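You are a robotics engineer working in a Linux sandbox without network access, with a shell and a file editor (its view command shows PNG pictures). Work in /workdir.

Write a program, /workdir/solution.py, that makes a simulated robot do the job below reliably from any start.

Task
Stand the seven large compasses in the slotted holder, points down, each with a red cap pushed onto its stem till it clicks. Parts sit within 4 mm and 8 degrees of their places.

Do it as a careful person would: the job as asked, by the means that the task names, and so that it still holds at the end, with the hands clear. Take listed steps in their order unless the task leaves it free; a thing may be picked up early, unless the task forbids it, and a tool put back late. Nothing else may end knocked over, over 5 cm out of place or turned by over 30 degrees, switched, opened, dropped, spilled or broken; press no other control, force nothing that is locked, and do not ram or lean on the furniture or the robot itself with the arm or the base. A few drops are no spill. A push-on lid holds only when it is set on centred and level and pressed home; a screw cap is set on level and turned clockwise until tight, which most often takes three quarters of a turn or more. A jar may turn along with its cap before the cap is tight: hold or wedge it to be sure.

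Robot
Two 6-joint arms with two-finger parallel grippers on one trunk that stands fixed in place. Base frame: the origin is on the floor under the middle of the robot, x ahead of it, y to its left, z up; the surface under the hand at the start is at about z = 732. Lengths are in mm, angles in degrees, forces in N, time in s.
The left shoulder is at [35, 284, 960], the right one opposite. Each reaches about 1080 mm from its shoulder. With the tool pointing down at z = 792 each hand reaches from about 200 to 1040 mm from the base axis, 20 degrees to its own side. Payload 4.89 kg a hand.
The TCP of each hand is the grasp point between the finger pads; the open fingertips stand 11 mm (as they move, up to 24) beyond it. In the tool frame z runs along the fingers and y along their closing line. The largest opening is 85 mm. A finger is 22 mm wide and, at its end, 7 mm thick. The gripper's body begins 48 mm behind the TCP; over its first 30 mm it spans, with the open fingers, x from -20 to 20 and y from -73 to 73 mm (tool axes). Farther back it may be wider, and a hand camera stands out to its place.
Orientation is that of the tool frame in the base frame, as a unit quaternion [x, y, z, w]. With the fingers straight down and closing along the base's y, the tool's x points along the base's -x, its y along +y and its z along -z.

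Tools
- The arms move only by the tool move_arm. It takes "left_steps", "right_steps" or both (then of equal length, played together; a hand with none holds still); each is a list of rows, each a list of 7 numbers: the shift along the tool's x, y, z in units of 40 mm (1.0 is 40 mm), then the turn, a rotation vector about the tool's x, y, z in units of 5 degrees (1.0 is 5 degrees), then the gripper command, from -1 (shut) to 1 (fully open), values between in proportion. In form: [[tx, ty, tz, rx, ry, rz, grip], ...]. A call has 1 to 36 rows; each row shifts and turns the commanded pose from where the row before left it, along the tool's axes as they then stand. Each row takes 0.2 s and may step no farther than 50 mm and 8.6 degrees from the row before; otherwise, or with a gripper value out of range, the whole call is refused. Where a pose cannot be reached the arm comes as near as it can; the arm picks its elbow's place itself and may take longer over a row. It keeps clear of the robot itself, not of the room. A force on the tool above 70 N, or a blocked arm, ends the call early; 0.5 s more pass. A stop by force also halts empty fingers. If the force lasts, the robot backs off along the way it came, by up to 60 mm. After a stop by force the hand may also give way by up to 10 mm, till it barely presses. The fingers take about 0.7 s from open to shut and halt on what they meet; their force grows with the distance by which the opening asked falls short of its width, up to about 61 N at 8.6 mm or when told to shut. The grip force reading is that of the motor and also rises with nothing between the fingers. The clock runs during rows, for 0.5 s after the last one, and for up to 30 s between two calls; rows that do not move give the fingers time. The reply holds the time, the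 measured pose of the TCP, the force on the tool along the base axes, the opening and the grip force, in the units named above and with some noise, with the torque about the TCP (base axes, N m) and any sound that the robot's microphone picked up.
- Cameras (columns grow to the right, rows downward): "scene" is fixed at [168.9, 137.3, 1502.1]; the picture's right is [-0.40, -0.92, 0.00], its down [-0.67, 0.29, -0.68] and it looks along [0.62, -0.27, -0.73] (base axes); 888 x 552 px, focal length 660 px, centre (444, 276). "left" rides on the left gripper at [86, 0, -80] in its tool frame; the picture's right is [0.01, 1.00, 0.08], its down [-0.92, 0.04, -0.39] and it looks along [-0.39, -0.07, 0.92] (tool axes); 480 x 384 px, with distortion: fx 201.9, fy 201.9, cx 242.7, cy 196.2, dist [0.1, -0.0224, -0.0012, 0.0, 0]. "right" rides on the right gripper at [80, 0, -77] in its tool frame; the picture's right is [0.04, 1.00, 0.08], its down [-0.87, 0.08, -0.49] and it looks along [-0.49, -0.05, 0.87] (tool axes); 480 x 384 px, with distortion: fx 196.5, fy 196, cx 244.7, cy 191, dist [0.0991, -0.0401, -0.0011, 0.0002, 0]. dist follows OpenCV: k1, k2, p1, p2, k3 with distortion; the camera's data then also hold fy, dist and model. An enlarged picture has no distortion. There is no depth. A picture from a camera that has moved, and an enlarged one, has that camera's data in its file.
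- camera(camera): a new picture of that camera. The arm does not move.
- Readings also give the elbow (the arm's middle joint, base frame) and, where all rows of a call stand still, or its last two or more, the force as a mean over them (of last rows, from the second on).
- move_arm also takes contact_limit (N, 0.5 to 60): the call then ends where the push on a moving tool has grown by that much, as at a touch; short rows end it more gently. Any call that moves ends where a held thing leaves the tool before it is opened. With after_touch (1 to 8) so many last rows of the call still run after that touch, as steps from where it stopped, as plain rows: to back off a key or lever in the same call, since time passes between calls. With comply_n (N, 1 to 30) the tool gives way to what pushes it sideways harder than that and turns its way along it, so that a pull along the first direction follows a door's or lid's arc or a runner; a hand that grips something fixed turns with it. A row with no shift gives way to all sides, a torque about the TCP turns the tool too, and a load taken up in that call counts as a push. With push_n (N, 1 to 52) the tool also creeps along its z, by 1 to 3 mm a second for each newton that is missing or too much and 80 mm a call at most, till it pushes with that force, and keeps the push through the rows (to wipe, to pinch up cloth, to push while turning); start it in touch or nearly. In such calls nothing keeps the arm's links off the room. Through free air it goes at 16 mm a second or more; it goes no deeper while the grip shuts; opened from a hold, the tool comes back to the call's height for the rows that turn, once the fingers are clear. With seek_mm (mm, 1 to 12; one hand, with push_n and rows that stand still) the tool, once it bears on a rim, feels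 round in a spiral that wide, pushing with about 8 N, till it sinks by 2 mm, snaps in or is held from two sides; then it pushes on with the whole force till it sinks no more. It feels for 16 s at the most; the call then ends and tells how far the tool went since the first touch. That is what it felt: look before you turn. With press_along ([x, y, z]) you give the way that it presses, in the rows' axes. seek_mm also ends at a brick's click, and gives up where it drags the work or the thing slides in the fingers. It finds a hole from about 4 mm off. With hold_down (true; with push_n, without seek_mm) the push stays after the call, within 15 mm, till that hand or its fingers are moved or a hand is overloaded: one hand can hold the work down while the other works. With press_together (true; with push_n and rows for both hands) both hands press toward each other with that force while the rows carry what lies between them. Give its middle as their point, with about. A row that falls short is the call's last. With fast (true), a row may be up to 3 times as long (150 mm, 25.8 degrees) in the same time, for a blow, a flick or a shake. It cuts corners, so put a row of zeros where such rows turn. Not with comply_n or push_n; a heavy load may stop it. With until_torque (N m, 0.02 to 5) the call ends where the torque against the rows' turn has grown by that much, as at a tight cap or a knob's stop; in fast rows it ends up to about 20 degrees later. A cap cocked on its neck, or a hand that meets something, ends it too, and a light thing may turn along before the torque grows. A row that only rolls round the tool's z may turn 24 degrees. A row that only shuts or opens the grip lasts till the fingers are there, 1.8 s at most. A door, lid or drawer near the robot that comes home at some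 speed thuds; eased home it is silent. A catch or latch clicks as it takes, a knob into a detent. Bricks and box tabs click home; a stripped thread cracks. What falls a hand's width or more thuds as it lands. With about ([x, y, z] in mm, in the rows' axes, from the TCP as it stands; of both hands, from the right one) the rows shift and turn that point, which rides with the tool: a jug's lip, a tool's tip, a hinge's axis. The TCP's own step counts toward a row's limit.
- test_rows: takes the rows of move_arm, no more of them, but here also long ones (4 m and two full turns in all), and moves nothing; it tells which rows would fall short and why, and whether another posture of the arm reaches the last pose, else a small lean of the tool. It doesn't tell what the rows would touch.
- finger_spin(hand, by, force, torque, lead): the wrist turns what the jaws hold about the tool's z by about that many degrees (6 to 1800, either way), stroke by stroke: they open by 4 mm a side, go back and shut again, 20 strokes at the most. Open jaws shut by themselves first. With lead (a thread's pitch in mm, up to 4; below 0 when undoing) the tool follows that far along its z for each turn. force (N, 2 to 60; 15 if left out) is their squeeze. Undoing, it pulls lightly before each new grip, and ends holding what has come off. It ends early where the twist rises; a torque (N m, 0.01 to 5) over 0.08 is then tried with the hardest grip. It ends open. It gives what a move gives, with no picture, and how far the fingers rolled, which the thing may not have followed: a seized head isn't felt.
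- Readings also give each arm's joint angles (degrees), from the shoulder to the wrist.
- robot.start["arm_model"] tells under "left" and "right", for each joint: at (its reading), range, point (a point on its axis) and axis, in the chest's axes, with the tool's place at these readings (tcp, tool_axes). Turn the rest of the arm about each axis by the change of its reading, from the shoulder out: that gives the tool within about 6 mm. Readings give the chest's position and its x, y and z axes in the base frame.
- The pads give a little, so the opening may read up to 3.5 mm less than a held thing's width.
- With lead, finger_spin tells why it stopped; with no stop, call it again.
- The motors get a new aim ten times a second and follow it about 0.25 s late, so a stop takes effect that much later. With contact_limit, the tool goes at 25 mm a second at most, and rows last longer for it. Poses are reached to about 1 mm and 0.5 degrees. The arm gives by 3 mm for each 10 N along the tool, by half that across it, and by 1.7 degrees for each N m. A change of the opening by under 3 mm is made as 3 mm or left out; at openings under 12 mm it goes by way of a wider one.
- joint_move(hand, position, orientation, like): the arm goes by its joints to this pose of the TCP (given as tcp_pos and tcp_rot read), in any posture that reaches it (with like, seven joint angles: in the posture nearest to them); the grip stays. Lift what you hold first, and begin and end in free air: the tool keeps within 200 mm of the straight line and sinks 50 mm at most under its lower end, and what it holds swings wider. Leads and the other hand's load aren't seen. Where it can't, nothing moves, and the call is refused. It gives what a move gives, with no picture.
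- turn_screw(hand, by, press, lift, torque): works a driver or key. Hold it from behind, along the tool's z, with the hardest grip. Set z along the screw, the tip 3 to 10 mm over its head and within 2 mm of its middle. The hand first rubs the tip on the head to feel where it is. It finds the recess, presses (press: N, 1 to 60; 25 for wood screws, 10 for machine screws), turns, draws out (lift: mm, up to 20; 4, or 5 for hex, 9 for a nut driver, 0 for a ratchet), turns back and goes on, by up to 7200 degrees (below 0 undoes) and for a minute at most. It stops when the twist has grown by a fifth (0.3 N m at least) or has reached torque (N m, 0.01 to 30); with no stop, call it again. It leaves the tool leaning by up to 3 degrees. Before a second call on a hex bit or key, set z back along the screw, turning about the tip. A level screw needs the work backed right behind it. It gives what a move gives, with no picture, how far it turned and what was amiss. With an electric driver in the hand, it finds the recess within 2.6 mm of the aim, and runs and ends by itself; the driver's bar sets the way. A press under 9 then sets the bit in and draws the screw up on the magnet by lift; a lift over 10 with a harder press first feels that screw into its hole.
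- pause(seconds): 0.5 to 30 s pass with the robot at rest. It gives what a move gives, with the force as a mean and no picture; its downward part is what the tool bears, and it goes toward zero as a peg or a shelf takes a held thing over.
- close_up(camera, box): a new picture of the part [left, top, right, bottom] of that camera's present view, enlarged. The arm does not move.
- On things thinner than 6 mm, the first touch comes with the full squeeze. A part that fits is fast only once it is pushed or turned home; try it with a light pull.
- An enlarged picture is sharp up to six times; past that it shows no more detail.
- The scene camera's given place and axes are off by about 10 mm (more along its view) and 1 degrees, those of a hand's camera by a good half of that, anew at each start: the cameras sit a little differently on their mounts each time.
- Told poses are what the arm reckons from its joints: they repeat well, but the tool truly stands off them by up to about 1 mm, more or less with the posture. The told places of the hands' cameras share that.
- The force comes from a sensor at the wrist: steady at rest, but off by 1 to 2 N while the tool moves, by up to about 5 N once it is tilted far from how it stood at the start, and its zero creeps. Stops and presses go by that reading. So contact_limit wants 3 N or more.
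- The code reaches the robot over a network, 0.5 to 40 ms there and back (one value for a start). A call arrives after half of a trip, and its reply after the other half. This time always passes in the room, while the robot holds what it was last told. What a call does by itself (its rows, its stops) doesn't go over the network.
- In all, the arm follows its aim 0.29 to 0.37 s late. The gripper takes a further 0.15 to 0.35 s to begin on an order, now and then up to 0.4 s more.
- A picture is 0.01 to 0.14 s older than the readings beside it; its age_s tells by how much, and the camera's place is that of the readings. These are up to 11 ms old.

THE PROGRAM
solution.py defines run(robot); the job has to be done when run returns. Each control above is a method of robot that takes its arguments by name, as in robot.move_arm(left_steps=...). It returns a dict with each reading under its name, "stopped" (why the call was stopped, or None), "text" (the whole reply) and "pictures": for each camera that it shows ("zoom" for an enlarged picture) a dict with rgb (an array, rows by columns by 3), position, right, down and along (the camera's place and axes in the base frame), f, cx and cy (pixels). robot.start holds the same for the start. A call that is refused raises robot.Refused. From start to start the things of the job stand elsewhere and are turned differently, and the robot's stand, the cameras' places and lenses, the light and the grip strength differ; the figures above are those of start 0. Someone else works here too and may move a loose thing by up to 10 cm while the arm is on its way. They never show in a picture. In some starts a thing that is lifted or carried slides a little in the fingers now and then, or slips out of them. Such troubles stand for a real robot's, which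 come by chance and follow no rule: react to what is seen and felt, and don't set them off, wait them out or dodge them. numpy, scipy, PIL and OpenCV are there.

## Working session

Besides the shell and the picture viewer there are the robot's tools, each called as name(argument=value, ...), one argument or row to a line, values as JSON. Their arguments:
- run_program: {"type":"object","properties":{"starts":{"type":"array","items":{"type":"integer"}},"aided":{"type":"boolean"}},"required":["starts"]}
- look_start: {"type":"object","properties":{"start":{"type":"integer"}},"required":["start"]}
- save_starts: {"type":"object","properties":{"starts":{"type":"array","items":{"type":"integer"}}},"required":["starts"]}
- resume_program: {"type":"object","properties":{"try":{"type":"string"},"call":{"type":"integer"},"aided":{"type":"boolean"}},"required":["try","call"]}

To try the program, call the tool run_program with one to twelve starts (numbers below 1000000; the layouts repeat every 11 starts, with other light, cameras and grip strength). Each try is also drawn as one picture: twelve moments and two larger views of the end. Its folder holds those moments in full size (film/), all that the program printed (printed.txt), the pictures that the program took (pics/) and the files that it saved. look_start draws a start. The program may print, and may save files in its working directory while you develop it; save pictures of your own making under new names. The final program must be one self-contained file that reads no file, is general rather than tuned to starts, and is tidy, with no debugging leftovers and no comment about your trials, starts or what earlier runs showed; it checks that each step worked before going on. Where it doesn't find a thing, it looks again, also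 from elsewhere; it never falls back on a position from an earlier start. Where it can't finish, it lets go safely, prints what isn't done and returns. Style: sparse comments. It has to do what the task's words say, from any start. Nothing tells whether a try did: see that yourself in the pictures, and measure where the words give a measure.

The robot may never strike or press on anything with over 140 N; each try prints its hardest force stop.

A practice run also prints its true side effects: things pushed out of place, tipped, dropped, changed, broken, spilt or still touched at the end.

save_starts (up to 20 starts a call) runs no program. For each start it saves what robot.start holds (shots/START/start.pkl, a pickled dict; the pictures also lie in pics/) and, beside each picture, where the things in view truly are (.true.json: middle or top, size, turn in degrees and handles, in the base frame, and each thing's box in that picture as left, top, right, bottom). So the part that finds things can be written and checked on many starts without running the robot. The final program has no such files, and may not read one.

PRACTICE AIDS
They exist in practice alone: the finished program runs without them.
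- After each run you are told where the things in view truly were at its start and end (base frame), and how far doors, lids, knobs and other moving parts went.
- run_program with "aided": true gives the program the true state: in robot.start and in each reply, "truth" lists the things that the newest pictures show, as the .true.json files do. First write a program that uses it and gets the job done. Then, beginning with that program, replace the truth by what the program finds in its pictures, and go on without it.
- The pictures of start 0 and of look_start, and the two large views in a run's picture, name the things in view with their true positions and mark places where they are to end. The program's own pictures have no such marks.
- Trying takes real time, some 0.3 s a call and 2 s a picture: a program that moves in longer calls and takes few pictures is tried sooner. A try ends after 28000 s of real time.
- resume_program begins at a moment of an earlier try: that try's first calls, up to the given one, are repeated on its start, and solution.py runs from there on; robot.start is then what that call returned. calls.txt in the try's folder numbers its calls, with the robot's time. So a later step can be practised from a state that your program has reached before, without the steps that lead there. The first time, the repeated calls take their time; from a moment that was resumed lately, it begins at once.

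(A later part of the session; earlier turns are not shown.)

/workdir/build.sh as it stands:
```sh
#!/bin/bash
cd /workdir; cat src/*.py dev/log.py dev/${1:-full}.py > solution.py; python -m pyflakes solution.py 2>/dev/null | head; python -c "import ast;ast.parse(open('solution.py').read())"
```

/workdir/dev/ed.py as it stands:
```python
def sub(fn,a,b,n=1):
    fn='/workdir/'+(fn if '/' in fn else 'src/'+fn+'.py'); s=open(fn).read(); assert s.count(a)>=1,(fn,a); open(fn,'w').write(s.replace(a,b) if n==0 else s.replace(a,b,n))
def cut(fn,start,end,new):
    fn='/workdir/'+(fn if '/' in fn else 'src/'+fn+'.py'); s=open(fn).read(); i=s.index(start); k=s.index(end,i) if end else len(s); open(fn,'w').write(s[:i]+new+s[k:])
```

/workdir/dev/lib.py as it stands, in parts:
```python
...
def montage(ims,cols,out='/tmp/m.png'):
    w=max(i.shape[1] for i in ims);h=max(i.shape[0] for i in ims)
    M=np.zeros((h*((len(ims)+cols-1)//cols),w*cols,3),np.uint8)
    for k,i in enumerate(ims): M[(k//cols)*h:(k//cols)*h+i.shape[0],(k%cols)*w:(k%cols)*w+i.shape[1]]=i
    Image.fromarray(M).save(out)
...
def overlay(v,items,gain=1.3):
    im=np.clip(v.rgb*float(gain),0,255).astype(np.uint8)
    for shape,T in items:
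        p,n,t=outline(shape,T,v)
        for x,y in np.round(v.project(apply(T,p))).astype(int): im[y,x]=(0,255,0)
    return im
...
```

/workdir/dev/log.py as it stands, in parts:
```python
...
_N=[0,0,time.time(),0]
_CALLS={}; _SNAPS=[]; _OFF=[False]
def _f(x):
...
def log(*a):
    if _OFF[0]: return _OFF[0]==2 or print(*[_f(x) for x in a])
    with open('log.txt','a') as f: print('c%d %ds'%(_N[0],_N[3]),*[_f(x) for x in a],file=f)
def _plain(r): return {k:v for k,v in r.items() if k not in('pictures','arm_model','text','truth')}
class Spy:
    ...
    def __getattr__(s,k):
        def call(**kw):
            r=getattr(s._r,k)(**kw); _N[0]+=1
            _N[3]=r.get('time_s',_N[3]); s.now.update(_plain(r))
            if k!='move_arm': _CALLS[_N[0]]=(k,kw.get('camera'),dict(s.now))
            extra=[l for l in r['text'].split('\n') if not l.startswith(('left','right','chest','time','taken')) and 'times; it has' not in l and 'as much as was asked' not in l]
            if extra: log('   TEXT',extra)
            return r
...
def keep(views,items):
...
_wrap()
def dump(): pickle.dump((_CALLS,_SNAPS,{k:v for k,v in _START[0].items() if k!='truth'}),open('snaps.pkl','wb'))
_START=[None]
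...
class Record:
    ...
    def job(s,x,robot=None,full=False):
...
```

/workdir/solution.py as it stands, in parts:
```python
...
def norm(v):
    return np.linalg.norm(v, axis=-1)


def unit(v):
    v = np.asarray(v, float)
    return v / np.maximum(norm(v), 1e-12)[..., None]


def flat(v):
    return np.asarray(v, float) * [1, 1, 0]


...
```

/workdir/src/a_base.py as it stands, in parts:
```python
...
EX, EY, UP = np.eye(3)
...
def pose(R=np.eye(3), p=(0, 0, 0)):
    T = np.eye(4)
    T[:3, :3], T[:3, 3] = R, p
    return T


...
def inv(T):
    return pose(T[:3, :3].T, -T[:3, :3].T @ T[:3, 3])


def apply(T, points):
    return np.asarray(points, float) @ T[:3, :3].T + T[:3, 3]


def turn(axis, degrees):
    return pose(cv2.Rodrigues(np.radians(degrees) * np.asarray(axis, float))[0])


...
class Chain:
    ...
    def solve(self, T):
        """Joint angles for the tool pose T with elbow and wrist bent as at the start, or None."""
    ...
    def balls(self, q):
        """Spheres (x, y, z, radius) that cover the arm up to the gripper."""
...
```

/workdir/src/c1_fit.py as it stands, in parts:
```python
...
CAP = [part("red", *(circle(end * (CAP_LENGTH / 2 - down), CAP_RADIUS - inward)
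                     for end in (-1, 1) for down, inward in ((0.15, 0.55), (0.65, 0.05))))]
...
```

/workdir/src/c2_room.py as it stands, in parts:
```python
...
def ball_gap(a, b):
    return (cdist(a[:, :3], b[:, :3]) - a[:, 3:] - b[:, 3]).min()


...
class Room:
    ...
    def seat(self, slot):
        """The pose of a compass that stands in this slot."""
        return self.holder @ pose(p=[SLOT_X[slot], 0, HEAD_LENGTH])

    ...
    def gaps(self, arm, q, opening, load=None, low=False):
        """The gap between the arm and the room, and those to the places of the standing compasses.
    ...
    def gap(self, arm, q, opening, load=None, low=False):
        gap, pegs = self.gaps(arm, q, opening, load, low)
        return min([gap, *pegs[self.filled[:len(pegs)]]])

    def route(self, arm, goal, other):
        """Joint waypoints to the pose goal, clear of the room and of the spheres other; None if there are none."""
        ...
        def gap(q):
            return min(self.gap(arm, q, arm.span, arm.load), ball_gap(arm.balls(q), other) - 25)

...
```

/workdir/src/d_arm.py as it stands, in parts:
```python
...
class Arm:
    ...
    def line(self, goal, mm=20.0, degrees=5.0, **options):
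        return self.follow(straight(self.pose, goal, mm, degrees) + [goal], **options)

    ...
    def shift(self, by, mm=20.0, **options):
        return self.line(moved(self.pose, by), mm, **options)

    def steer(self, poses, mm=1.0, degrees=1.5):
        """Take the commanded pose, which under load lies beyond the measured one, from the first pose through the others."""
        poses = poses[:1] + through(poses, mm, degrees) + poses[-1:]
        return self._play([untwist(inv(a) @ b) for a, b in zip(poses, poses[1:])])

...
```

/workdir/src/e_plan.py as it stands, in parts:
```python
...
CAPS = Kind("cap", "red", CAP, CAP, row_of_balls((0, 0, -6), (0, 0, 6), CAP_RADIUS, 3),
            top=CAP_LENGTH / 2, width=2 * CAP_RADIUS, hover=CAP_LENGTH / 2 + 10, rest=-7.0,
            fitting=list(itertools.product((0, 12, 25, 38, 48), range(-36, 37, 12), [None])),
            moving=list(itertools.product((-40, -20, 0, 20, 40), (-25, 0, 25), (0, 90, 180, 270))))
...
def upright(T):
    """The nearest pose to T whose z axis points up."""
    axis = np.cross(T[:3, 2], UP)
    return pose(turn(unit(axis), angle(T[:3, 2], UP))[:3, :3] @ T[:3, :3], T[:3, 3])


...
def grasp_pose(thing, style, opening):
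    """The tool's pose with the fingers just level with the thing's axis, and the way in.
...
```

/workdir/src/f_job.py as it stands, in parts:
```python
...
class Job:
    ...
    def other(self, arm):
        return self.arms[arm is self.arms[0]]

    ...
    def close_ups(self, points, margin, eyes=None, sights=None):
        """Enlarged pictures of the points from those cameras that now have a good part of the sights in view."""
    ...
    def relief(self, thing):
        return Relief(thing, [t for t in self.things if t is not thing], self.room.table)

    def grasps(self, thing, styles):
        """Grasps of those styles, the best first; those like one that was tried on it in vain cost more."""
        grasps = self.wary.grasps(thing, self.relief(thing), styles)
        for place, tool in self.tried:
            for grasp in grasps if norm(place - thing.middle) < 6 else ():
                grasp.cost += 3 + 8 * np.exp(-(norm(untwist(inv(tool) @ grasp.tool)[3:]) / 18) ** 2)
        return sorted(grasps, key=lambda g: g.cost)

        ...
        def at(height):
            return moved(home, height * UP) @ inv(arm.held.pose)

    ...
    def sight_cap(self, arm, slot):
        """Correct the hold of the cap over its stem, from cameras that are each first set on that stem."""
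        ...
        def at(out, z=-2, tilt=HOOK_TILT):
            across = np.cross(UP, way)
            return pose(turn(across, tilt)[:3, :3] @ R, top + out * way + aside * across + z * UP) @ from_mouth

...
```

```bash
cd /workdir && cat > /tmp/a.py <<'E'
exec(open('/workdir/dev/lib.py').read())
R=Record('024_start14'); x=R.at(256,'sight_cap'); print(x['now']['left_joint angles'])
R=Record('024_start13')
x=R.at(974,'fit_one'); j,a=R.job(x,full=True)
t=j.things[0]; print(t.pose, j.room.holder, j.room.table, j.room.leaflet)
rel=j.relief(t); print(np.unique(rel.height))
arm=j.arms[0]
for style in CAPS.moving:
    T,inw=grasp_pose(t,style,20); q=arm.chain.solve(T)
    if q is not None: print(style,q,j.room.gaps(arm,q,20,None,True)[0].round(1), [ (g.depth,g.cost) for g in j.wary.grasps(t,rel,[style],[arm])])
montage([cv2.resize(overlay(v,[(CAP,t.pose)]),None,fx=384/v.rgb.shape[0],fy=384/v.rgb.shape[0]) for v in t.views]+[cv2.resize(j.overview[-1].rgb,(618,384))],3)
E
python /tmp/a.py
```

```text
[45.9, 60.3, 0.0, 53.6, 164.7, 75.1, -11.9]
[[  -1.     -0.     -0.1  1067.32]
 [  -0.1     0.      1.   -227.72]
 [   0.      1.     -0.    739.24]
 [   0.      0.      0.      1.  ]] [[   0.99   -0.11    0.    755.05]
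 [   0.11    0.99    0.   -191.63]
 [  -0.     -0.      1.    843.9 ]
 [   0.      0.      0.      1.  ]] 737.4043470236068 (array([[   1.  ,   -0.01,    0.  ,  760.96],
       [   0.01,    0.87,   -0.5 , -245.67],
       [   0.  ,    0.5 ,    0.87,  736.25],
       [   0.  ,    0.  ,    0.  ,    1.  ]]), (np.float64(-162.0), -200, 0), (np.float64(354.0), 0, 335))
[734.74]
(-40, -25, 90) [ -3.17  79.95  35.65 155.54  64.92   9.12] -150.1 []
(-40, 0, 90) [  2.75  78.88  34.8  153.63  87.79  -2.63] -113.2 []
(-40, 25, 90) [  8.64  85.06  25.03 152.23 110.55 -14.76] -53.5 []
(40, -25, 270) [  8.64  85.06  25.03 152.23 110.55 165.24] -53.5 []
```

View /tmp/m.png

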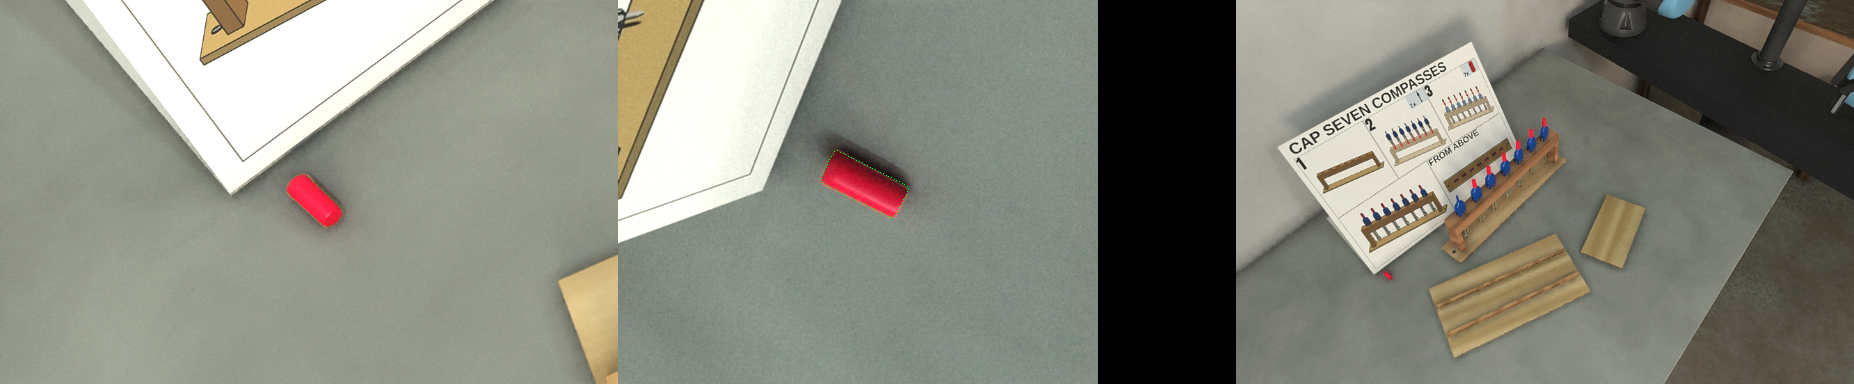

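```bash
cd /workdir && cat > dev/exp10.py <<'E'
def run(robot):
    rec=Record('024_start13'); x=rec.at(571,'sight_cap'); now=_plain(robot.start)
    job,(arm,slot)=rec.job(x,Spy(robot)); job.arms[0].readings.update(now)
    top=job.room.seat(slot)[:3,3]; H=job.room.holder; other=job.other(arm)
    try:
      for n,(sg,lim) in enumerate([(-1,9),(-1,4)]):
        job.sight_cap(arm,slot); hold=arm.held.pose; log('hold',hold[:3,3],hold[:3,2])
        mouth=lambda: apply(arm.pose@hold,-10.5*UP)
        u=sg*H[:3,1]; v=np.cross(UP,u); B=np.array([u,v,UP])
        R0=upright(arm.pose@hold)[:3,:3]
        def at(e,z,th): return pose(turn(v,th)[:3,:3]@R0,top+e*u+z*UP)@pose(p=[0,0,10.5])@inv(hold)
        shot=lambda: keep(job.close_ups([top-10*UP,top+14*UP],14,[other.eye],top-25*UP),[(CAP,arm.pose@hold)])
        arm.line(at(2,2,14),4,4); f0=arm.force; log('TRY',B@(mouth()-top))
        arm.steer([arm.pose,at(2,-2,14)]); log('   down',B@(mouth()-top),B@(arm.force-f0)); last=2
        for e in (-3,-5,-6.5,-8,-9.5,-11,-12.5,-14,-15.5):
            arm.steer([at(last,-2,14),at(e,-2,14)]); last=e; F=B@(arm.force-f0); log('   drag',e,B@(mouth()-top),F)
            if e in(-3,-6.5,-9.5,-12.5,-15.5): shot()
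            if F[0]>lim: break
        arm.steer([at(last,-2,14),at(last+3,-3,5)]); log('   mid',B@(mouth()-top),B@(arm.force-f0))
        arm.steer([at(last+3,-3,5),at(0,-4,0)]); log('   END',B@(mouth()-top),B@(arm.force-f0)); shot()
        arm.shift(9*UP,3); arm.line(at(0,10,0),4)
    except Exception: log(traceback.format_exc())
    log('real',time.time()-_N[2])
E
./build.sh exp10
```

```text
(no output)
```

resume_program(
  try="024_start13",
  call=571,
)

```text
start 13: the program ran to its end; ended at 1026 s after 46 calls; force stops 0; side effects: batch cap2 is still touched; picture: runs/028_start13/film.png
truly, at the start (base frame, mm): large compass middle [1015.0, -58.0, 757.0], turned 175.0 degrees; large compass middle [984.0, -39.0, 757.0], turned -17.0 degrees; large compass middle [935.0, -41.0, 757.0], turned 164.0 degrees; large compass middle [899.0, -28.0, 757.0], turned 167.0 degrees; large compass middle [867.0, -9.0, 757.0], turned -20.0 degrees; large compass middle [827.0, 4.0, 757.0], turned 163.0 degrees; large compass middle [788.0, 17.0, 757.0], turned 161.0 degrees; red cap middle [617.0, -82.0, 741.0], turned -50.0 degrees; red cap middle [510.0, -251.0, 741.0], turned -8.0 degrees; red cap middle [710.0, -142.0, 741.0], turned -104.0 degrees; red cap middle [523.0, -20.0, 741.0], turned -27.0 degrees; red cap middle [699.0, -122.0, 741.0], turned 131.0 degrees; red cap middle [590.0, -132.0, 741.0], turned 97.0 degrees; red cap middle [650.0, -119.0, 741.0], turned -58.0 degrees; peg board middle [641.0, 38.0, 742.0], turned 21.0 degrees; leaflet middle [865.0, -353.0, 876.0], turned -180.0 degrees
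truly, at the end (base frame, mm): large compass middle [753.0, -193.0, 827.0], turned -173.0 degrees; large compass middle [889.0, -177.0, 827.0], turned 15.0 degrees; large compass middle [800.0, -188.0, 827.0], turned -174.0 degrees; large compass middle [843.0, -183.0, 827.0], turned -172.0 degrees; large compass middle [709.0, -197.0, 827.0], turned 10.0 degrees; large compass middle [665.0, -202.0, 827.0], turned -174.0 degrees; large compass middle [621.0, -206.0, 827.0], turned -166.0 degrees; red cap middle [665.0, -202.0, 897.0], turned 79.0 degrees; red cap middle [801.0, -189.0, 926.0], turned 127.0 degrees; red cap middle [710.0, -142.0, 741.0], turned -104.0 degrees; red cap middle [753.0, -193.0, 897.0], turned 77.0 degrees; red cap middle [621.0, -206.0, 897.0], turned 133.0 degrees; red cap middle [709.0, -197.0, 897.0], turned 92.0 degrees; red cap middle [650.0, -119.0, 741.0], turned -58.0 degrees; pencil leg middle [796.0, -189.0, 800.0], turned to 0.1 degrees (shut 0.0, open 60.0); pencil leg middle [839.0, -183.0, 800.0], turned to 0.0 degrees (shut 0.0, open 60.0)
truly, parts that move: pencil leg turns from 0 (shut) to 60 (open) degrees: -0 at the start, -0 to -0 on the way, 0 at the end; pencil leg turns from 0 (shut) to 60 (open) degrees: -0 at the start, -0 to -0 on the way, -0 at the end; pencil leg turns from 0 (shut) to 60 (open) degrees: -0 at the start, -0 to -0 on the way, 0 at the end; pencil leg turns from 0 (shut) to 60 (open) degrees: -0 at the start, -0 to -0 on the way, -0 at the end; pencil leg turns from 0 (shut) to 60 (open) degrees: 0 at the start, 0 to 0 on the way, 0 at the end; pencil leg turns from 0 (shut) to 60 (open) degrees: 0 at the start, 0 to 0 on the way, 0 at the end; pencil leg turns from 0 (shut) to 60 (open) degrees: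 0 at the start, 0 to 0 on the way, 0 at the end; pencil leg turns from 0 (shut) to 60 (open) degrees: -0 at the start, -0 to -0 on the way, -0 at the end
```

```bash
cd /workdir && cut -c1-150 runs/028_start13/log.txt; python - <<'E'
exec(open('/workdir/dev/lib.py').read())
ims=[np.array(Image.open(f))[:,:480] for f in sorted(glob.glob('runs/028_start13/k*.jpg'))]
montage([i[20:330,70:410] for i in ims],6)
E
```

```text
c2 0s   stem [r l] [0.78 0.71] [-0.51 0.05 3.29] [[0.16 0.22 1.18] [0.86 0.28 2.52]]
c2 0s   held [r l] [0.56 0.81] [1.00 1.00] [-0.30 -0.25 0.30 0.13 -0.00 0.00]
c2 0s hold [3.25 1.10 24.80] [-0.99 -0.00 -0.12]
c3 980s TRY [2.93 0.01 2.28]
c4 982s    down [1.02 0.04 -0.04] [0.10 -0.01 3.70]
c5 984s    drag -3 [-3.30 0.10 0.26] [0.54 0.34 5.00]
c7 985s    drag -5 [-4.92 0.16 0.18] [1.58 0.63 6.30]
c8 986s    drag -6.50 [-6.59 0.20 -0.51] [1.42 -0.86 4.80]
c10 988s    drag -8 [-7.34 0.31 -0.60] [3.34 -0.76 4.50]
c11 989s    drag -9.50 [-8.37 0.12 -1.10] [4.59 -0.30 2.70]
c13 990s    drag -11 [-9.92 0.13 -2.06] [4.25 -0.66 2.50]
c14 991s    drag -12.50 [-11.46 0.15 -3.07] [4.64 0.10 1.40]
c16 993s    drag -14 [-12.22 0.10 -3.18] [7.88 0.35 0.30]
c17 994s    drag -15.50 [-13.11 -0.34 -3.24] [8.99 0.33 0.40]
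c19 996s    mid [-12.02 0.15 -3.88] [4.58 -1.40 0.20]
c20 999s    END [-2.38 0.81 -3.75] [-0.71 -0.02 3.20]
c25 1002s   stem [r l] [0.80 0.65] [0.04 0.26 4.29] [[0.38 0.70 1.38] [-0.07 0.17 2.76]]
c25 1002s   held [r l] [0.55 0.80] [0.89 0.75] [-1.11 -1.72 0.57 -1.15 0.00 -0.00]
c25 1002s hold [2.47 -0.01 26.43] [-0.99 0.00 -0.14]
c26 1004s TRY [2.04 -0.40 1.29]
c27 1006s    down [1.86 0.13 0.12] [0.38 -0.24 3.20]
c28 1008s    drag -3 [-2.74 0.18 0.32] [0.51 -0.86 3.70]
c30 1009s    drag -5 [-4.45 -0.14 0.44] [0.86 -1.30 4.70]
c31 1010s    drag -6.50 [-5.68 0.00 0.20] [2.26 -1.45 4.80]
c33 1012s    drag -8 [-7.36 0.69 -2.06] [1.82 -0.80 0.40]
c34 1013s    drag -9.50 [-8.67 0.57 -1.10] [2.68 -0.29 0.60]
c36 1014s    drag -11 [-9.87 0.60 -1.50] [3.69 -0.30 0.50]
c37 1015s    drag -12.50 [-12.56 1.05 -1.43] [0.76 -0.38 0.30]
c39 1017s    drag -14 [-13.56 1.06 -1.23] [1.30 -0.04 0.20]
c40 1018s    drag -15.50 [-14.81 1.23 -1.48] [3.41 -0.07 0.60]
c42 1020s    mid [-13.43 0.81 -2.97] [0.09 -0.11 0.30]
c43 1023s    END [-2.31 0.79 -2.11] [-3.69 -0.61 3.20]
c46 1026s real 610
```

View /tmp/m.png

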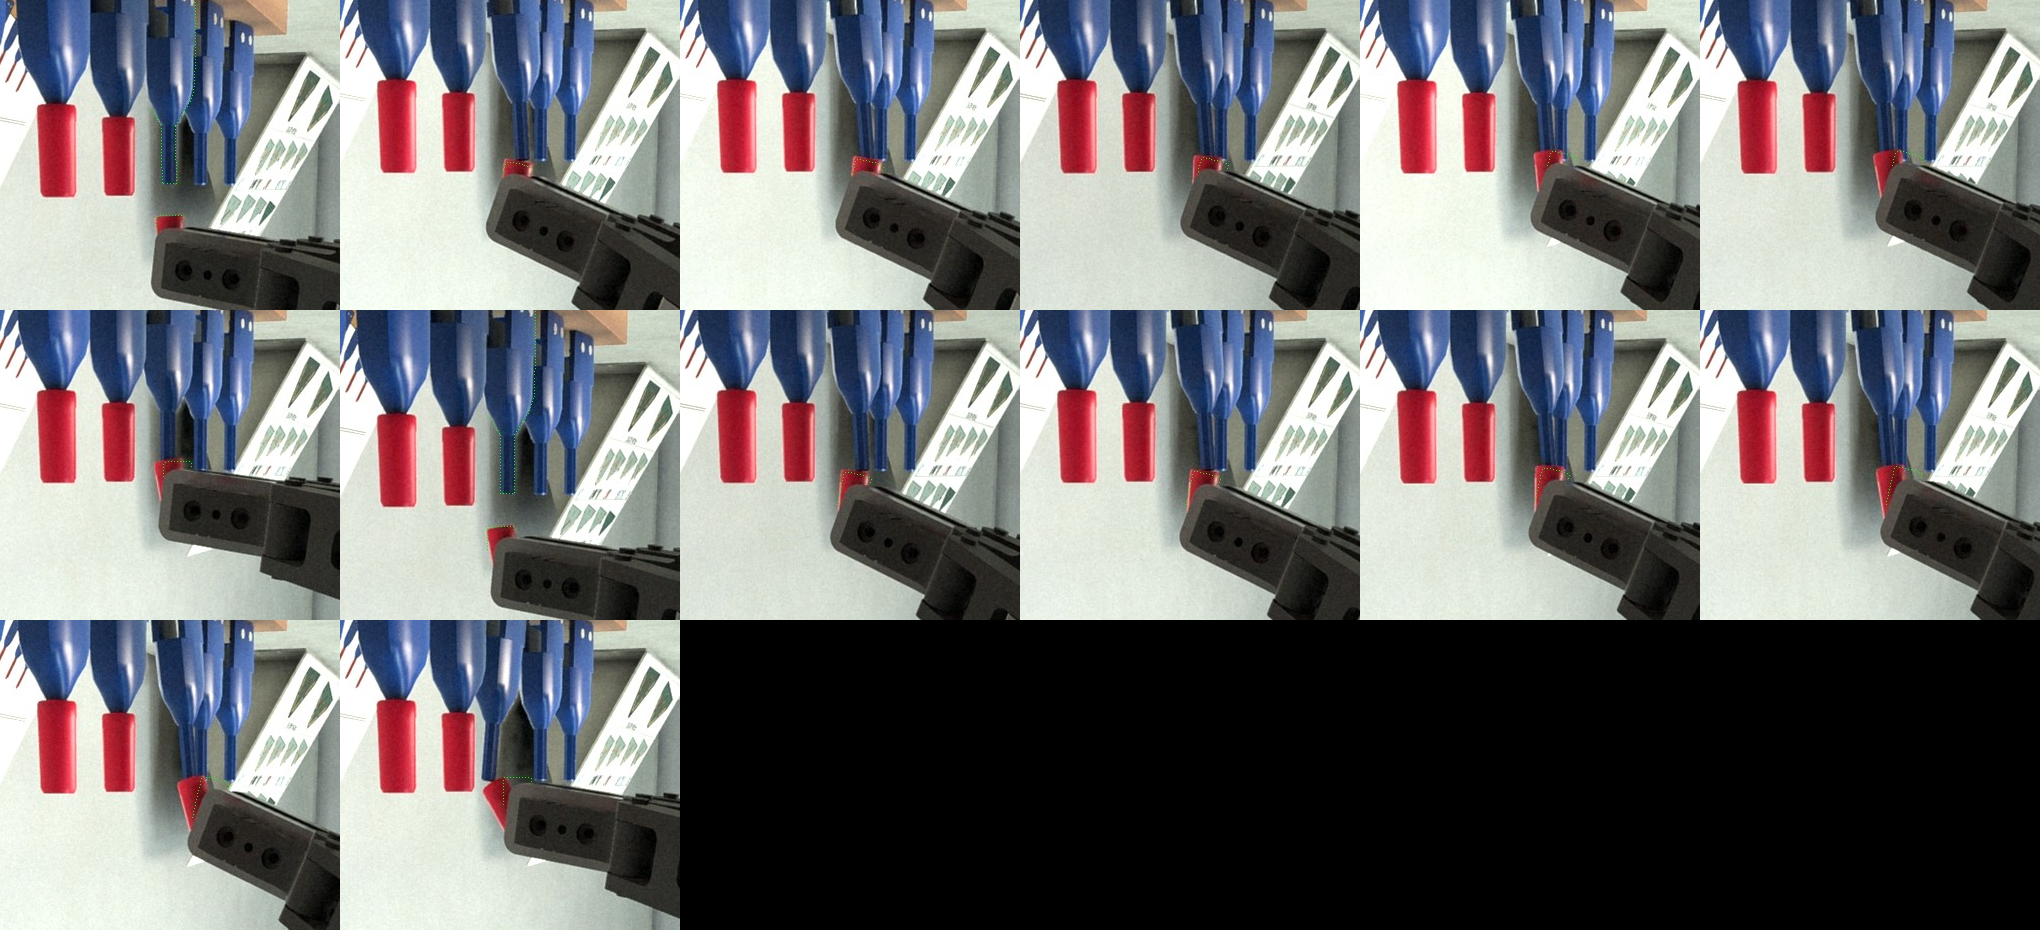

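```bash
cd /workdir && python - <<'E'
exec(open('dev/ed.py').read())
sub('dev/log.py',"            if k!='move_arm': _CALLS","            if r.get('truth'): _TRUTH[_N[0]]=r['truth']\n            if k in('camera','close_up'): _CALLS")
sub('dev/log.py',"_CALLS={};","_CALLS={}; _TRUTH={};")
sub('dev/log.py',"def dump(): ","""def true_near(p,name='compass'):
    L=[t for n in sorted(_TRUTH)[-3:] for t in _TRUTH[n] if name in t['name']]
    return min(L[::-1],key=lambda t:round(norm(flat(np.array(t['centre'])-p))/10)) if L else None
def true_yaw(job,slot):
    t=true_near(job.room.seat(slot)[:3,3]); H=job.room.holder
    return t and (t['yaw']-np.degrees(np.arctan2(H[1,0],H[0,0]))+90)%180-90
def dump(): pickle.dump(_TRUTH,open('truth.pkl','wb')); """)
E
cat > dev/exp10.py <<'E'
def run(robot):
    rec=Record(RUN); x=rec.at(CALL,'sight_cap'); now=_plain(robot.start)
    job,(arm,slot)=rec.job(x,Spy(robot)); job.arms[0].readings.update(now)
    top=job.room.seat(slot)[:3,3]; H=job.room.holder; other=job.other(arm)
    try:
      for n,(sg,lim,e0,d) in enumerate([(-1,7,2,0),(1,7,2,0),(-1,7,2,1),(1,7,2,1),(-1,7,2,-1),(1,7,2,-1),(1,7,1,0),(-1,7,3,0)]):
        job.sight_cap(arm,slot); hold=arm.held.pose; log('hold',hold[:3,3],hold[:3,2],'yaw',true_yaw(job,slot))
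        mouth=lambda: apply(arm.pose@hold,-10.5*UP)
        u=sg*unit(flat(arm.pose[:3,1])); v=np.cross(UP,u); B=np.array([u,v,UP])
        R0=upright(arm.pose@hold)[:3,:3]
        def at(e,z,th): return pose(turn(v,th)[:3,:3]@R0,top+e*u+z*UP+d*v)@pose(p=[0,0,10.5])@inv(hold)
        arm.line(at(e0,2,14),4,4); f0=arm.force; log('TRY',sg,e0,d)
        arm.steer([arm.pose,at(e0,-2,14)]); last=e0; s=[]
        for e in (-6.5,-8,-9.5,-11,-12.5,-14,-15.5,-17):
            arm.steer([at(last,-2,14),at(e,-2,14)]); last=e; F=B@(arm.force-f0); s+=['%.1f,%.1f:%.0f,%.0f'%(*(B@(mouth()-top))[::2],*F[::2])]
            if F[0]>lim: break
        log('   drag',*s)
        arm.steer([at(last,-2,14),at(last+3,-3,5),at(0,-4,0)]); log('   END',B@(mouth()-top),B@(arm.force-f0))
        arm.shift(9*UP,3); arm.line(at(0,10,0),4)
    except Exception: log(traceback.format_exc())
    log('real',time.time()-_N[2])
E
./build.sh exp10; echo "RUN,CALL='024_start13',571" >> solution.py
```

```text
(no output)
```

resume_program(
  try="024_start13",
  call=571,
  aided=true,
)

```text
start 13: the program ran to its end; ended at 1136 s after 105 calls; force stops 0; side effects: batch cap2 is still touched; picture: runs/029_start13/film.png
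truly, at the start (base frame, mm): large compass middle [1015.0, -58.0, 757.0], turned 175.0 degrees; large compass middle [984.0, -39.0, 757.0], turned -17.0 degrees; large compass middle [935.0, -41.0, 757.0], turned 164.0 degrees; large compass middle [899.0, -28.0, 757.0], turned 167.0 degrees; large compass middle [867.0, -9.0, 757.0], turned -20.0 degrees; large compass middle [827.0, 4.0, 757.0], turned 163.0 degrees; large compass middle [788.0, 17.0, 757.0], turned 161.0 degrees; red cap middle [617.0, -82.0, 741.0], turned -50.0 degrees; red cap middle [510.0, -251.0, 741.0], turned -8.0 degrees; red cap middle [710.0, -142.0, 741.0], turned -104.0 degrees; red cap middle [523.0, -20.0, 741.0], turned -27.0 degrees; red cap middle [699.0, -122.0, 741.0], turned 131.0 degrees; red cap middle [590.0, -132.0, 741.0], turned 97.0 degrees; red cap middle [650.0, -119.0, 741.0], turned -58.0 degrees; peg board middle [641.0, 38.0, 742.0], turned 21.0 degrees; leaflet middle [865.0, -353.0, 876.0], turned -180.0 degrees
truly, at the end (base frame, mm): large compass middle [753.0, -193.0, 827.0], turned -173.0 degrees; large compass middle [889.0, -177.0, 827.0], turned 15.0 degrees; large compass middle [800.0, -188.0, 827.0], turned -174.0 degrees; large compass middle [843.0, -183.0, 827.0], turned -172.0 degrees; large compass middle [709.0, -197.0, 827.0], turned 10.0 degrees; large compass middle [665.0, -202.0, 827.0], turned -174.0 degrees; large compass middle [621.0, -206.0, 827.0], turned -166.0 degrees; red cap middle [665.0, -202.0, 897.0], turned 79.0 degrees; red cap middle [801.0, -186.0, 927.0], turned 139.0 degrees; red cap middle [710.0, -142.0, 741.0], turned -104.0 degrees; red cap middle [753.0, -193.0, 897.0], turned 77.0 degrees; red cap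 middle [621.0, -206.0, 897.0], turned 133.0 degrees; red cap middle [709.0, -197.0, 897.0], turned 92.0 degrees; pencil leg middle [796.0, -188.0, 800.0], turned to 0.0 degrees (shut 0.0, open 60.0); pencil leg middle [839.0, -183.0, 800.0], turned to 0.0 degrees (shut 0.0, open 60.0); pencil leg middle [749.0, -193.0, 800.0], turned to 0.0 degrees (shut 0.0, open 60.0)
truly, parts that move: pencil leg turns from 0 (shut) to 60 (open) degrees: 0 at the start, 0 to 0 on the way, 0 at the end; pencil leg turns from 0 (shut) to 60 (open) degrees: 0 at the start, 0 to 0 on the way, 0 at the end; pencil leg turns from 0 (shut) to 60 (open) degrees: 0 at the start, 0 to 0 on the way, 0 at the end; pencil leg turns from 0 (shut) to 60 (open) degrees: -0 at the start, -0 to -0 on the way, -0 at the end; pencil leg turns from 0 (shut) to 60 (open) degrees: 0 at the start, 0 to 0 on the way, 0 at the end; pencil leg turns from 0 (shut) to 60 (open) degrees: 0 at the start, 0 to 0 on the way, 0 at the end; pencil leg turns from 0 (shut) to 60 (open) degrees: -0 at the start, -0 to -0 on the way, -0 at the end; pencil leg turns from 0 (shut) to 60 (open) degrees: -0 at the start, -0 to -0 on the way, -0 at the end
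```

```bash
cd /workdir && grep -v "held" runs/029_start13/log.txt | cut -c1-150
```

```text
c2 0s   stem [r l] [0.77 0.69] [-0.56 0.06 3.76] [[0.16 0.13 1.30] [0.82 0.22 2.63]]
c2 0s hold [3.29 1.08 24.92] [-0.99 -0.00 -0.11] yaw 1.81
c3 980s TRY -1 2 0
c8 988s    drag -5.7,-0.2:2,5 -6.0,-0.1:4,4 -6.5,-0.3:5,5 -6.9,-0.3:9,5
c9 992s    END [0.06 -0.05 -3.31] [-0.28 0.09 1.90]
c13 994s   stem [r l] [0.80 0.68] [-0.24 0.18 4.73] [[0.23 0.33 1.38] [0.37 0.44 2.66]]
c13 994s hold [2.91 0.41 24.48] [-0.99 -0.00 -0.13] yaw 3.81
c14 996s TRY 1 2 0
c22 1008s    drag -5.8,0.7:2,6 -6.4,0.6:3,6 -7.5,0.6:4,6 -10.0,-0.5:3,3 -10.6,-0.5:5,3 -10.8,-0.5:6,3 -11.5,-0.5:8,3
c23 1013s    END [-0.75 0.90 -2.87] [-0.76 0.25 4.10]
c27 1015s   stem [r l] [0.80 0.62] [-0.09 0.40 0.61] [[0.35 1.09 1.38] [0.77 0.42 2.74]]
c27 1015s hold [1.88 0.77 24.16] [-0.99 0.00 -0.14] yaw 0.81
c28 1017s TRY -1 2 1
c37 1030s    drag -4.3,1.3:5,5 -5.2,1.4:6,4 -6.8,2.0:5,5 -7.3,2.1:7,6 -10.4,1.6:3,5 -11.9,1.5:3,5 -15.2,-1.6:0,-0 -16.8,-2.5:0,0
c38 1035s    END [0.61 1.10 -3.75] [-0.35 -0.09 -0.10]
c42 1038s   stem [r l] [0.78 0.72] [-0.88 0.06 4.98] [[0.44 1.72 1.41] [2.14 0.44 2.89]]
c42 1038s hold [1.04 2.36 25.28] [-0.98 -0.00 -0.20] yaw 0.81
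c43 1040s TRY 1 2 1
c51 1052s    drag -5.3,0.5:1,5 -6.2,0.7:4,6 -6.8,0.7:5,6 -7.1,0.7:7,5 -9.7,0.8:5,6 -10.8,0.9:6,6 -11.1,0.8:8,6
c52 1056s    END [-0.59 1.73 -0.71] [-1.55 1.04 5.60]
c56 1059s   stem [r l] [0.81 0.77] [-0.07 0.51 -1.46] [[0.49 1.88 1.39] [1.56 0.39 3.01]]
c56 1059s hold [0.76 1.86 24.72] [-0.98 -0.00 -0.18] yaw -1.19
c57 1061s TRY -1 2 -1
c63 1070s    drag -5.5,0.3:2,3 -6.0,0.2:3,4 -7.0,-0.5:5,2 -7.2,-0.5:6,2 -7.9,-0.3:9,2
c64 1075s    END [0.07 -2.11 -1.96] [-0.82 0.05 3.80]
c68 1077s   stem [r l] [0.80 0.66] [-0.82 0.05 6.41] [[0.33 1.12 1.42] [0.39 -0.08 2.74]]
c68 1077s hold [-0.50 0.70 25.95] [-0.97 0.00 -0.22] yaw 1.81
c69 1079s TRY 1 2 -1
c78 1092s    drag -5.5,1.3:2,6 -7.0,1.4:2,6 -7.7,1.4:3,8 -8.5,1.3:5,9 -9.4,1.5:6,9 -10.9,1.5:6,9 -12.1,0.2:6,4 -12.9,0.2:7,4
c79 1097s    END [-0.02 -0.82 -1.65] [-0.61 0.72 5.90]
c83 1100s   stem [r l] [0.78 0.75] [-0.59 0.09 3.23] [[0.33 1.06 1.39] [0.42 -0.13 2.75]]
c83 1100s hold [-2.28 -0.18 27.02] [-0.99 0.00 -0.11] yaw 0.81
c84 1102s TRY 1 1 0
c93 1115s    drag -5.8,1.9:1,5 -7.1,2.1:1,7 -8.2,2.4:2,8 -9.2,2.3:4,8 -9.9,2.3:5,8 -11.2,2.3:5,8 -12.3,2.2:6,8 -14.1,2.1:6,8
c94 1119s    END [-0.53 0.48 0.86] [-1.51 1.52 7.20]
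c98 1122s   stem [r l] [0.81 0.71] [-0.46 0.32 -1.15] [[0.38 1.39 1.26] [0.63 0.37 3.17]]
c98 1122s hold [-3.86 -0.21 27.69] [-1.00 0.00 -0.07] yaw -2.19
c99 1124s TRY -1 3 0
c102 1130s    drag -3.8,1.9:5,6 -4.7,1.5:7,6
c103 1133s    END [0.73 0.22 -2.23] [1.84 -0.16 2.00]
c105 1136s real 149
```

```bash
cd /workdir && for s in 13 16; do grep "s   inspect" runs/024_start$s/log.txt | head -42 | tr -d '[]' | awk '{n=(NF-10)/3; v=""; for(i=0;i<n;i++) v=v $(5+i); a[$4]=a[$4] " " $1 v ":" $NF} END{for(k=0;k<7;k++) print k, a[k]}'; done; grep -n -B9 "inspect [06] " runs/024_start13/log.txt | head -24 | cut -c1-170
```

```text
0  c93srl:2.77 c274sr:4.49 c555srl:7.23 c598sr:6.53 c775sr:6.56 c830sr:6.39 c881sr:6.48
1  c120srl:-7.56 c276sr:-5.67 c445sr:1.04 c600sr:-0.44 c777sr:-0.41 c832sr:-0.41
2  c146srl:-0.89 c279srl:2.82 c484rl:1.99 c603srl:3.61 c780srl:3.67 c835srl:3.67
3  c205srl:-2.04 c282srl:-0.26 c518rl:0.40 c606srl:0.31 c783srl:0.73 c838srl:0.80
4  c249srl:0.48 c286srl:1.96 c610srl:0.76 c710srl:-1.30 c787srl:0.22 c842srl:0.15
5  c289srl:0.00 c359srl:2.48 c613srl:2.23 c768rl:-6.85 c790srl:-0.17 c845srl:-0.12
6  c291sr:-0.06 c406rl:3.56 c615sr:8.28 c792sr:8.58 c847sr:8.58
0  c104srl:0.21 c292r:0.87 c378r:0.85 c567rl:0.37 c710r:0.62 c923r:0.84
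1  c147srl:-2.13 c294sr:-2.28 c380sr:-2.37 c618srl:2.40 c712sr:2.31 c925sr:2.37
2  c192srl:-3.01 c296sr:-0.26 c382sr:-0.32 c658srl:1.28 c714sr:1.21 c927sr:1.18
3  c232srl:-0.50 c298sr:0.60 c384sr:-0.68 c702srl:2.20 c716sr:1.08 c929sr:1.53
4  c301sr:0.00 c387sr:0.00 c490srl:0.74 c719sr:1.24 c792srl:-0.64 c932sr:-1.32
5  c303sr:0.00 c389sr:0.00 c518srl:0.25 c721sr:-1.21 c853srl:-2.20 c934sr:-1.78
6  c304r:0.00 c390r:0.00 c464rl:1.26 c722r:3.60 c917srl:-1.26 c935r:3.97
24-c73 90s take compass left [20 0 None] 15 depth 8.00 7.22 False [0.70 -0.30 0.10] [0.22 0.54 -0.00]
25-c74 91s   width 4.80 [0.70 -0.10 0.00]
26-c76 93s   held [l] [0.93] [0.98] [0.15 -1.84 -3.75 3.07 0.20 0.22]
27-c78 103s bring 5.00 5.00 107 23 [-235 7.87 61.46] [0.08 -0.94 -0.34]
28-c81 103s   held [s r l] [0.67 0.56 0.88] [0.81 0.76 0.95] [0.88 1.21 -0.71 -2.25 0.33 17.16]
29-c81 103s   off [0.51 -4.40] [0.09 1.20 -1.91 -2.22 -0.00 8.49]
30-c85 106s   held [s r l] [0.61 0.53 0.89] [0.64 0.82 0.98] [-0.34 0.15 -0.52 0.27 -0.22 4.94]
31-c85 106s   off [0.11 0.70] [-0.42 0.16 -0.65 0.21 -0.21 2.56]
32-c88 118s   down 0.02 [-1.60 -0.70 0.70]
33:c93 122s   inspect 0 [s r l] [0.74 0.67 0.90] [0.68 0.54 0.89] [-0.74 0.01 -2.08 -0.41 0.24 2.77]
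--
104-c249 429s MOVE [890 -63.66 756] right [12 5 180] 6.04 16.04 slot 5
105-c255 443s   settle compass [881 -103 757] [-0.23 -0.97 -0.01] [0.74 1.00 0.64]
106-c257 448s take compass right [12 5 180] 16 depth 8.00 8.19 False [0.50 -0.20 0.30] [-0.27 -0.04 -0.08]
107-c258 450s   width 4.50 [0.50 -0.10 0.10]
108-c260 452s   held [r] [0.50] [nan] [0.03 0.21 -1.35 0.12 -0.01 -0.00]
109-c260 452s   held [r] [0.50] [nan] [0.03 0.21 -1.34 0.12 -0.01 -0.00]
110-c260 452s SETBACK the compass in the fingers does not show clearly [run w work w fit_one take w glance find_held]
111-c265 468s put down [735 169 745] 0.09 False
112-c269 471s   settle compass [770 150 743] [0.87 -0.49 0.02] [1.00 0.93]
113:c274 484s   inspect 0 [s r] [0.82 0.93] [0.58 0.91] [-0.63 -0.11 -0.14 0.29 0.45 4.49]
--
116-c276 484s     cap [0.00 0.00] [0.00 0.00] [0.00 0.00 -7.00 0.00 0.00 0.00] True False False
117-c279 484s   inspect 2 [s r l] [0.88 0.90 0.91] [0.74 0.86 0.88] [-0.56 0.46 -0.84 -0.68 -0.66 2.82]
```

```bash
cd /workdir && grep -B7 -A2 "be reached with" runs/024_start12/log.txt | cut -c1-170; grep -B2 -A1 "no clear way" runs/024_start16/log.txt | cut -c1-170; grep -h -A3 "take compass" runs/024_start1*/log.txt | grep -v "^--" | tr -d '[]' | awk '$3=="take"{printf "\n%s %s %s,%s,%s", $1,substr($5,1,1),$6,$7,$8} $3=="width"{printf " w%s",$4} $3=="held"{printf "  glance %s %s %s | %s %s %s",$(NF-5),$(NF-4),$(NF-3),$(NF-2),$(NF-1),$NF}'; echo; grep -h -A1 "s bring" runs/024_start1*/log.txt | grep held | tr -d '[]' | awk '{printf "%s,%s,%s  ",$(NF-2),$(NF-1),$NF}'
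```

```text
c192 318s   inspect 0 [s r l] [0.86 0.86 0.88] [0.69 0.68 0.90] [0.15 2.65 0.68 -1.28 -0.27 0.03]
c192 318s     cap [0.42 0.42 0.01] [0.00 0.00 0.06] [0.13 -0.04 -5.41 0.01 -0.11 0.00] True False False
c192 318s PLAN [760 52.42 740] left [12 0 None] 4.26 5.68 slot 1
c198 331s   settle compass [801 47.55 740] [0.99 -0.13 -0.01] [0.91 0.96 1.00]
c200 336s take compass left [12 0 None] 15 depth 8.00 8.17 False [0.20 0.90 0.90] [0.21 0.17 0.03]
c201 338s   width 4.80 [0.00 0.90 1.00]
c203 340s   held [l] [0.91] [0.95] [0.48 -4.52 0.65 6.25 0.90 -0.09]
c203 340s SETBACK the place can't be reached with this hold [run w work w fit_one w stand w bring]
c208 353s put down [763 52.22 740] -0.10 True
c213 357s   settle compass [802 47.79 740] [0.99 -0.12 -0.01] [0.93 0.96 1.00]
c702 1181s     cap [0.91 0.89 0.70] [0.92 0.95 0.52] [-0.38 -2.27 -8.18 1.79 -1.42 -0.00] True True True
c702 1181s PLAN [515 -346 735] right [38 0 None] 3.67 3.67 slot 4
c703 1184s SETBACK no clear way [run w work w fit_one take travel]
c710 1208s   inspect 0 [r] [0.95] [0.97] [0.73 1.46 1.78 -0.52 0.51 0.62]

c71 r 38,0,None w4.80  glance -0.11 0.18 -0.37 | 1.94 -0.08 -2.01
c94 r 28,-9,None w4.80  glance 0.04 -0.78 -1.41 | 2.44 0.20 -2.45
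c117 r 38,-9,None w4.80  glance 0.42 -1.42 -1.47 | 2.08 -0.53 -6.26
c143 r 28,0,None w4.80  glance 0.39 -1.92 -1.16 | 3.84 0.14 -0.03
c166 r 28,0,None w4.80  glance 0.16 -1.66 -2.24 | 3.62 -0.35 0.20
c192 r 28,0,None w4.80  glance 0.14 -2.06 -2.08 | 3.76 -0.58 -0.85
c218 r 28,0,None w4.80  glance 0.35 -2.16 -0.93 | 4.03 -0.39 0.42
c71 l 28,0,None w4.80  glance 0.33 -2.49 -0.78 | 0.62 0.23 0.68
c97 l 20,0,None w4.80  glance 0.57 -3.20 -0.23 | 5.92 0.26 1.60
c123 l 20,0,None w4.80  glance 0.55 -2.63 -0.13 | 2.86 -0.16 1.16
c147 l 20,-9,None w4.80  glance 1.15 -0.93 0.29 | 3.17 0.39 3.32
c171 l 12,0,None w4.80  glance 0.70 -4.26 0.56 | 4.63 0.93 -0.39
c200 l 12,0,None w4.80  glance 0.48 -4.52 0.65 | 6.25 0.90 -0.09
c294 r 12,-27,None w4.40  glance 1.81 -1.94 1.22 | 1.69 1.06 2.86
c314 l 12,0,None w4.80  glance 0.74 -4.48 0.18 | 4.55 0.20 0.02
c73 l 20,0,None w4.80  glance 0.15 -1.84 -3.75 | 3.07 0.20 0.22
c100 l 20,-9,None w4.80  glance -0.11 -0.71 -3.59 | 3.25 0.18 -3.54
c127 l 20,-18,None w4.50  glance 0.03 -0.19 -2.41 | 1.95 0.40 -5.22
c152 r -6,-5,0 w4.50  glance -0.51 0.22 -1.01 | 1.02 -1.62 8.53
c171 r 0,-25,0 w4.50  glance -0.00 -0.66 -0.72 | 3.99 1.93 -0.40
c188 l 38,0,None w4.80  glance 0.48 -0.26 -0.62 | 0.04 0.58 0.14
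c213 r -12,-15,0 w4.50  glance -0.18 -0.07 -1.59 | 2.22 0.64 -0.91
c232 l 28,0,None w4.80  glance 0.32 -3.41 -2.35 | 3.33 -0.16 -0.46
c257 r 12,5,180 w4.50  glance 0.03 0.21 -1.35 | 0.12 -0.01 -0.00  glance 0.03 0.21 -1.34 | 0.12 -0.01 -0.00
c344 l 28,0,None w4.80  glance 0.03 -3.08 -3.45 | 3.21 0.19 -1.24
c367 r 0,-20,0 w4.50  glance 1.03 -3.18 0.35 | 7.44 2.39 -5.77
c385 l 28,0,None w4.80  glance 0.53 -1.65 -4.01 | 2.25 0.50 -1.75
c69 r 28,0,None w4.80  glance -0.18 -1.23 -1.97 | 2.84 0.31 -2.31
c96 r 20,-27,None w4.50  glance 0.04 -0.79 0.17 | 3.18 1.15 -1.86
c118 r 28,0,None w4.80  glance -0.51 -0.88 -1.24 | 2.30 0.04 0.12
c144 r 28,0,None w4.80  glance -0.18 -1.98 -0.96 | 3.44 0.45 -1.17
c171 r 28,-9,None w4.80  glance -0.35 -1.31 0.15 | 3.56 -0.44 -1.52
c197 r 20,-18,None w4.50  glance -0.34 0.15 0.58 | 2.24 0.30 -1.34
c224 r 28,-9,None w4.50  glance -0.39 -2.06 -3.25 | 3.62 0.39 -7.97
c72 r 12,0,None w4.80  glance -0.98 -0.41 0.13 | 1.66 -0.21 3.45
c97 r 20,-9,None w4.80  glance -0.85 -0.40 0.12 | 3.04 0.50 -5.60
c121 r 12,0,None w4.80  glance -1.31 -0.23 0.14 | 1.53 -0.64 2.63
c144 r 0,20,180 w0.00
c66 r -6,0,0 w4.80  glance -0.67 -1.75 0.05 | 2.56 -0.39 1.63
c84 r 38,0,None w4.80  glance -0.92 -0.59 0.16 | 0.19 0.05 -1.14
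c111 r -6,0,0 w4.80  glance -0.96 -1.42 -0.20 | 2.51 -0.40 2.05
c130 l 12,0,None w4.80  glance -0.71 -4.36 0.48 | 5.28 0.27 0.38
c153 r 0,-10,0 w4.40  glance -1.30 0.44 -0.38 | 1.51 -0.47 -0.11
c171 r 38,0,None w4.80  glance -1.90 -1.68 0.55 | 3.01 -0.67 -2.30
c200 r 0,0,0 w4.80  glance -0.76 -1.49 -0.30 | 2.29 -0.49 1.52
c216 r 20,0,None w4.80  glance -1.66 -0.86 -0.14 | 1.87 -1.31 1.35
c240 r 0,-30,0 w4.40  glance -0.91 -0.56 -0.69 | 3.38 1.23 -2.37
c257 r -12,0,0 w4.80  glance -0.85 -1.30 0.02 | 2.66 -0.30 1.32
c275 r 0,-20,0 w4.40  glance -1.21 -0.77 -0.18 | 2.32 -0.25 1.18
c361 r 12,0,180 w4.80  glance 0.85 0.53 -2.89 | 0.30 -0.17 0.03  glance 1.69 0.65 -2.62 | 0.37 -0.44 -0.12
c445 r 28,0,None w4.80  glance -1.38 -2.03 -0.59 | 4.43 0.18 -2.84
c470 r 38,9,None w4.80  glance -1.63 -0.49 0.29 | -0.10 -1.07 5.85
c498 r 48,0,None w4.80  glance -0.79 0.75 -0.18 | -1.45 0.12 -1.34
0.36,0.20,-1.50  -0.73,-0.33,1.52  0.43,-0.90,-2.21  -0.15,0.26,0.48  -0.20,-0.33,0.15  -0.22,-0.54,-1.13  -0.15,-0.29,-0.47  -0.82,0.19,-0.44  -0.31,0.09,-0.52  -1.24,-0.61,-2.28  0.65,-0.39,0.90  -0.34,0.47,0.63  -0.11,-0.23,1.10  -0.71,-0.21,-1.47  -2.25,0.33,17.16  0.27,0.01,-6.15  -0.99,-0.22,-6.15  0.33,0.26,-1.50  0.32,-0.24,-3.93  0.22,0.04,-3.24  -0.71,0.72,-1.56  -0.33,0.51,-0.35  0.01,0.07,1.52  -0.51,0.29,2.27  -0.39,0.58,-0.61  0.15,-0.81,-2.75  -0.62,0.13,1.57  0.93,0.29,-8.83  -0.50,0.42,3.48  -0.21,0.03,-11.02  -0.20,0.26,0.32  -0.40,-0.08,-1.42  0.41,0.07,2.54  -0.36,-0.06,0.85  -0.21,-0.16,0.85  0.49,0.32,-0.70  -0.25,-0.08,2.74  -0.08,-0.00,-1.49  
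```

```bash
cd /workdir && cat > /tmp/a.py <<'E'
exec(open('/workdir/dev/lib.py').read())
R=Record('024_start16')
x=R.at(702,'fit_one'); j,a=R.job(x,full=True)
t=min(j.things,key=lambda t:norm(t.middle-[515,-346,735]))
arm=j.arms[0]; other=j.arms[1]
g=j.wary.grasps(t,j.relief(t),[(38,0,None)],[arm])[0]
print(j.room.holder[:3,3],arm.pose[:3,3],arm.joints,other.pose[:3,3],other.joints)
arm.readings['right_grip_width']=20
q=arm.chain.solve(g.ready); print(q,j.room.gap(arm,q,20),j.room.gap(arm,arm.joints,20),ball_gap(arm.balls(q),other.balls()),ball_gap(arm.balls(),other.balls()))
print(j.room.route(arm,g.ready,other.balls()))
for T in (other.home,*other.retreats): print(j.room.route(other,T,arm.balls()) is not None, j.room.route(arm,g.ready,other.balls(other.chain.solve(T))) is not None)
print(j.room.route(arm,arm.home,other.balls()))
E
python /tmp/a.py
```

```text
[ 739.42 -349.47  836.97] [ 746.8 -311.   930.6] [ 12.3  46.6  62.2  82.2 136.  124.8] [ 585.3 -309.6  969.6] [ 55.3  64.7  62.8 208.  128.4   1.6]
[ 13.41  29.02 115.75 128.38 124.7  -62.68] 19.0173484103708 17.037932200736094 -58.47959659195786 70.79460913103736
None
False True
False True
False True
False True
[array([ 12.3,  46.6,  62.2,  82.2, 136. , 124.8]), array([ 12.49,  37.82,  63.92,  75.04, 135.95, 124.97]), array([ -2.56, -17.48, 107.66,  90.18,  90.  ,  -2.56])]
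```

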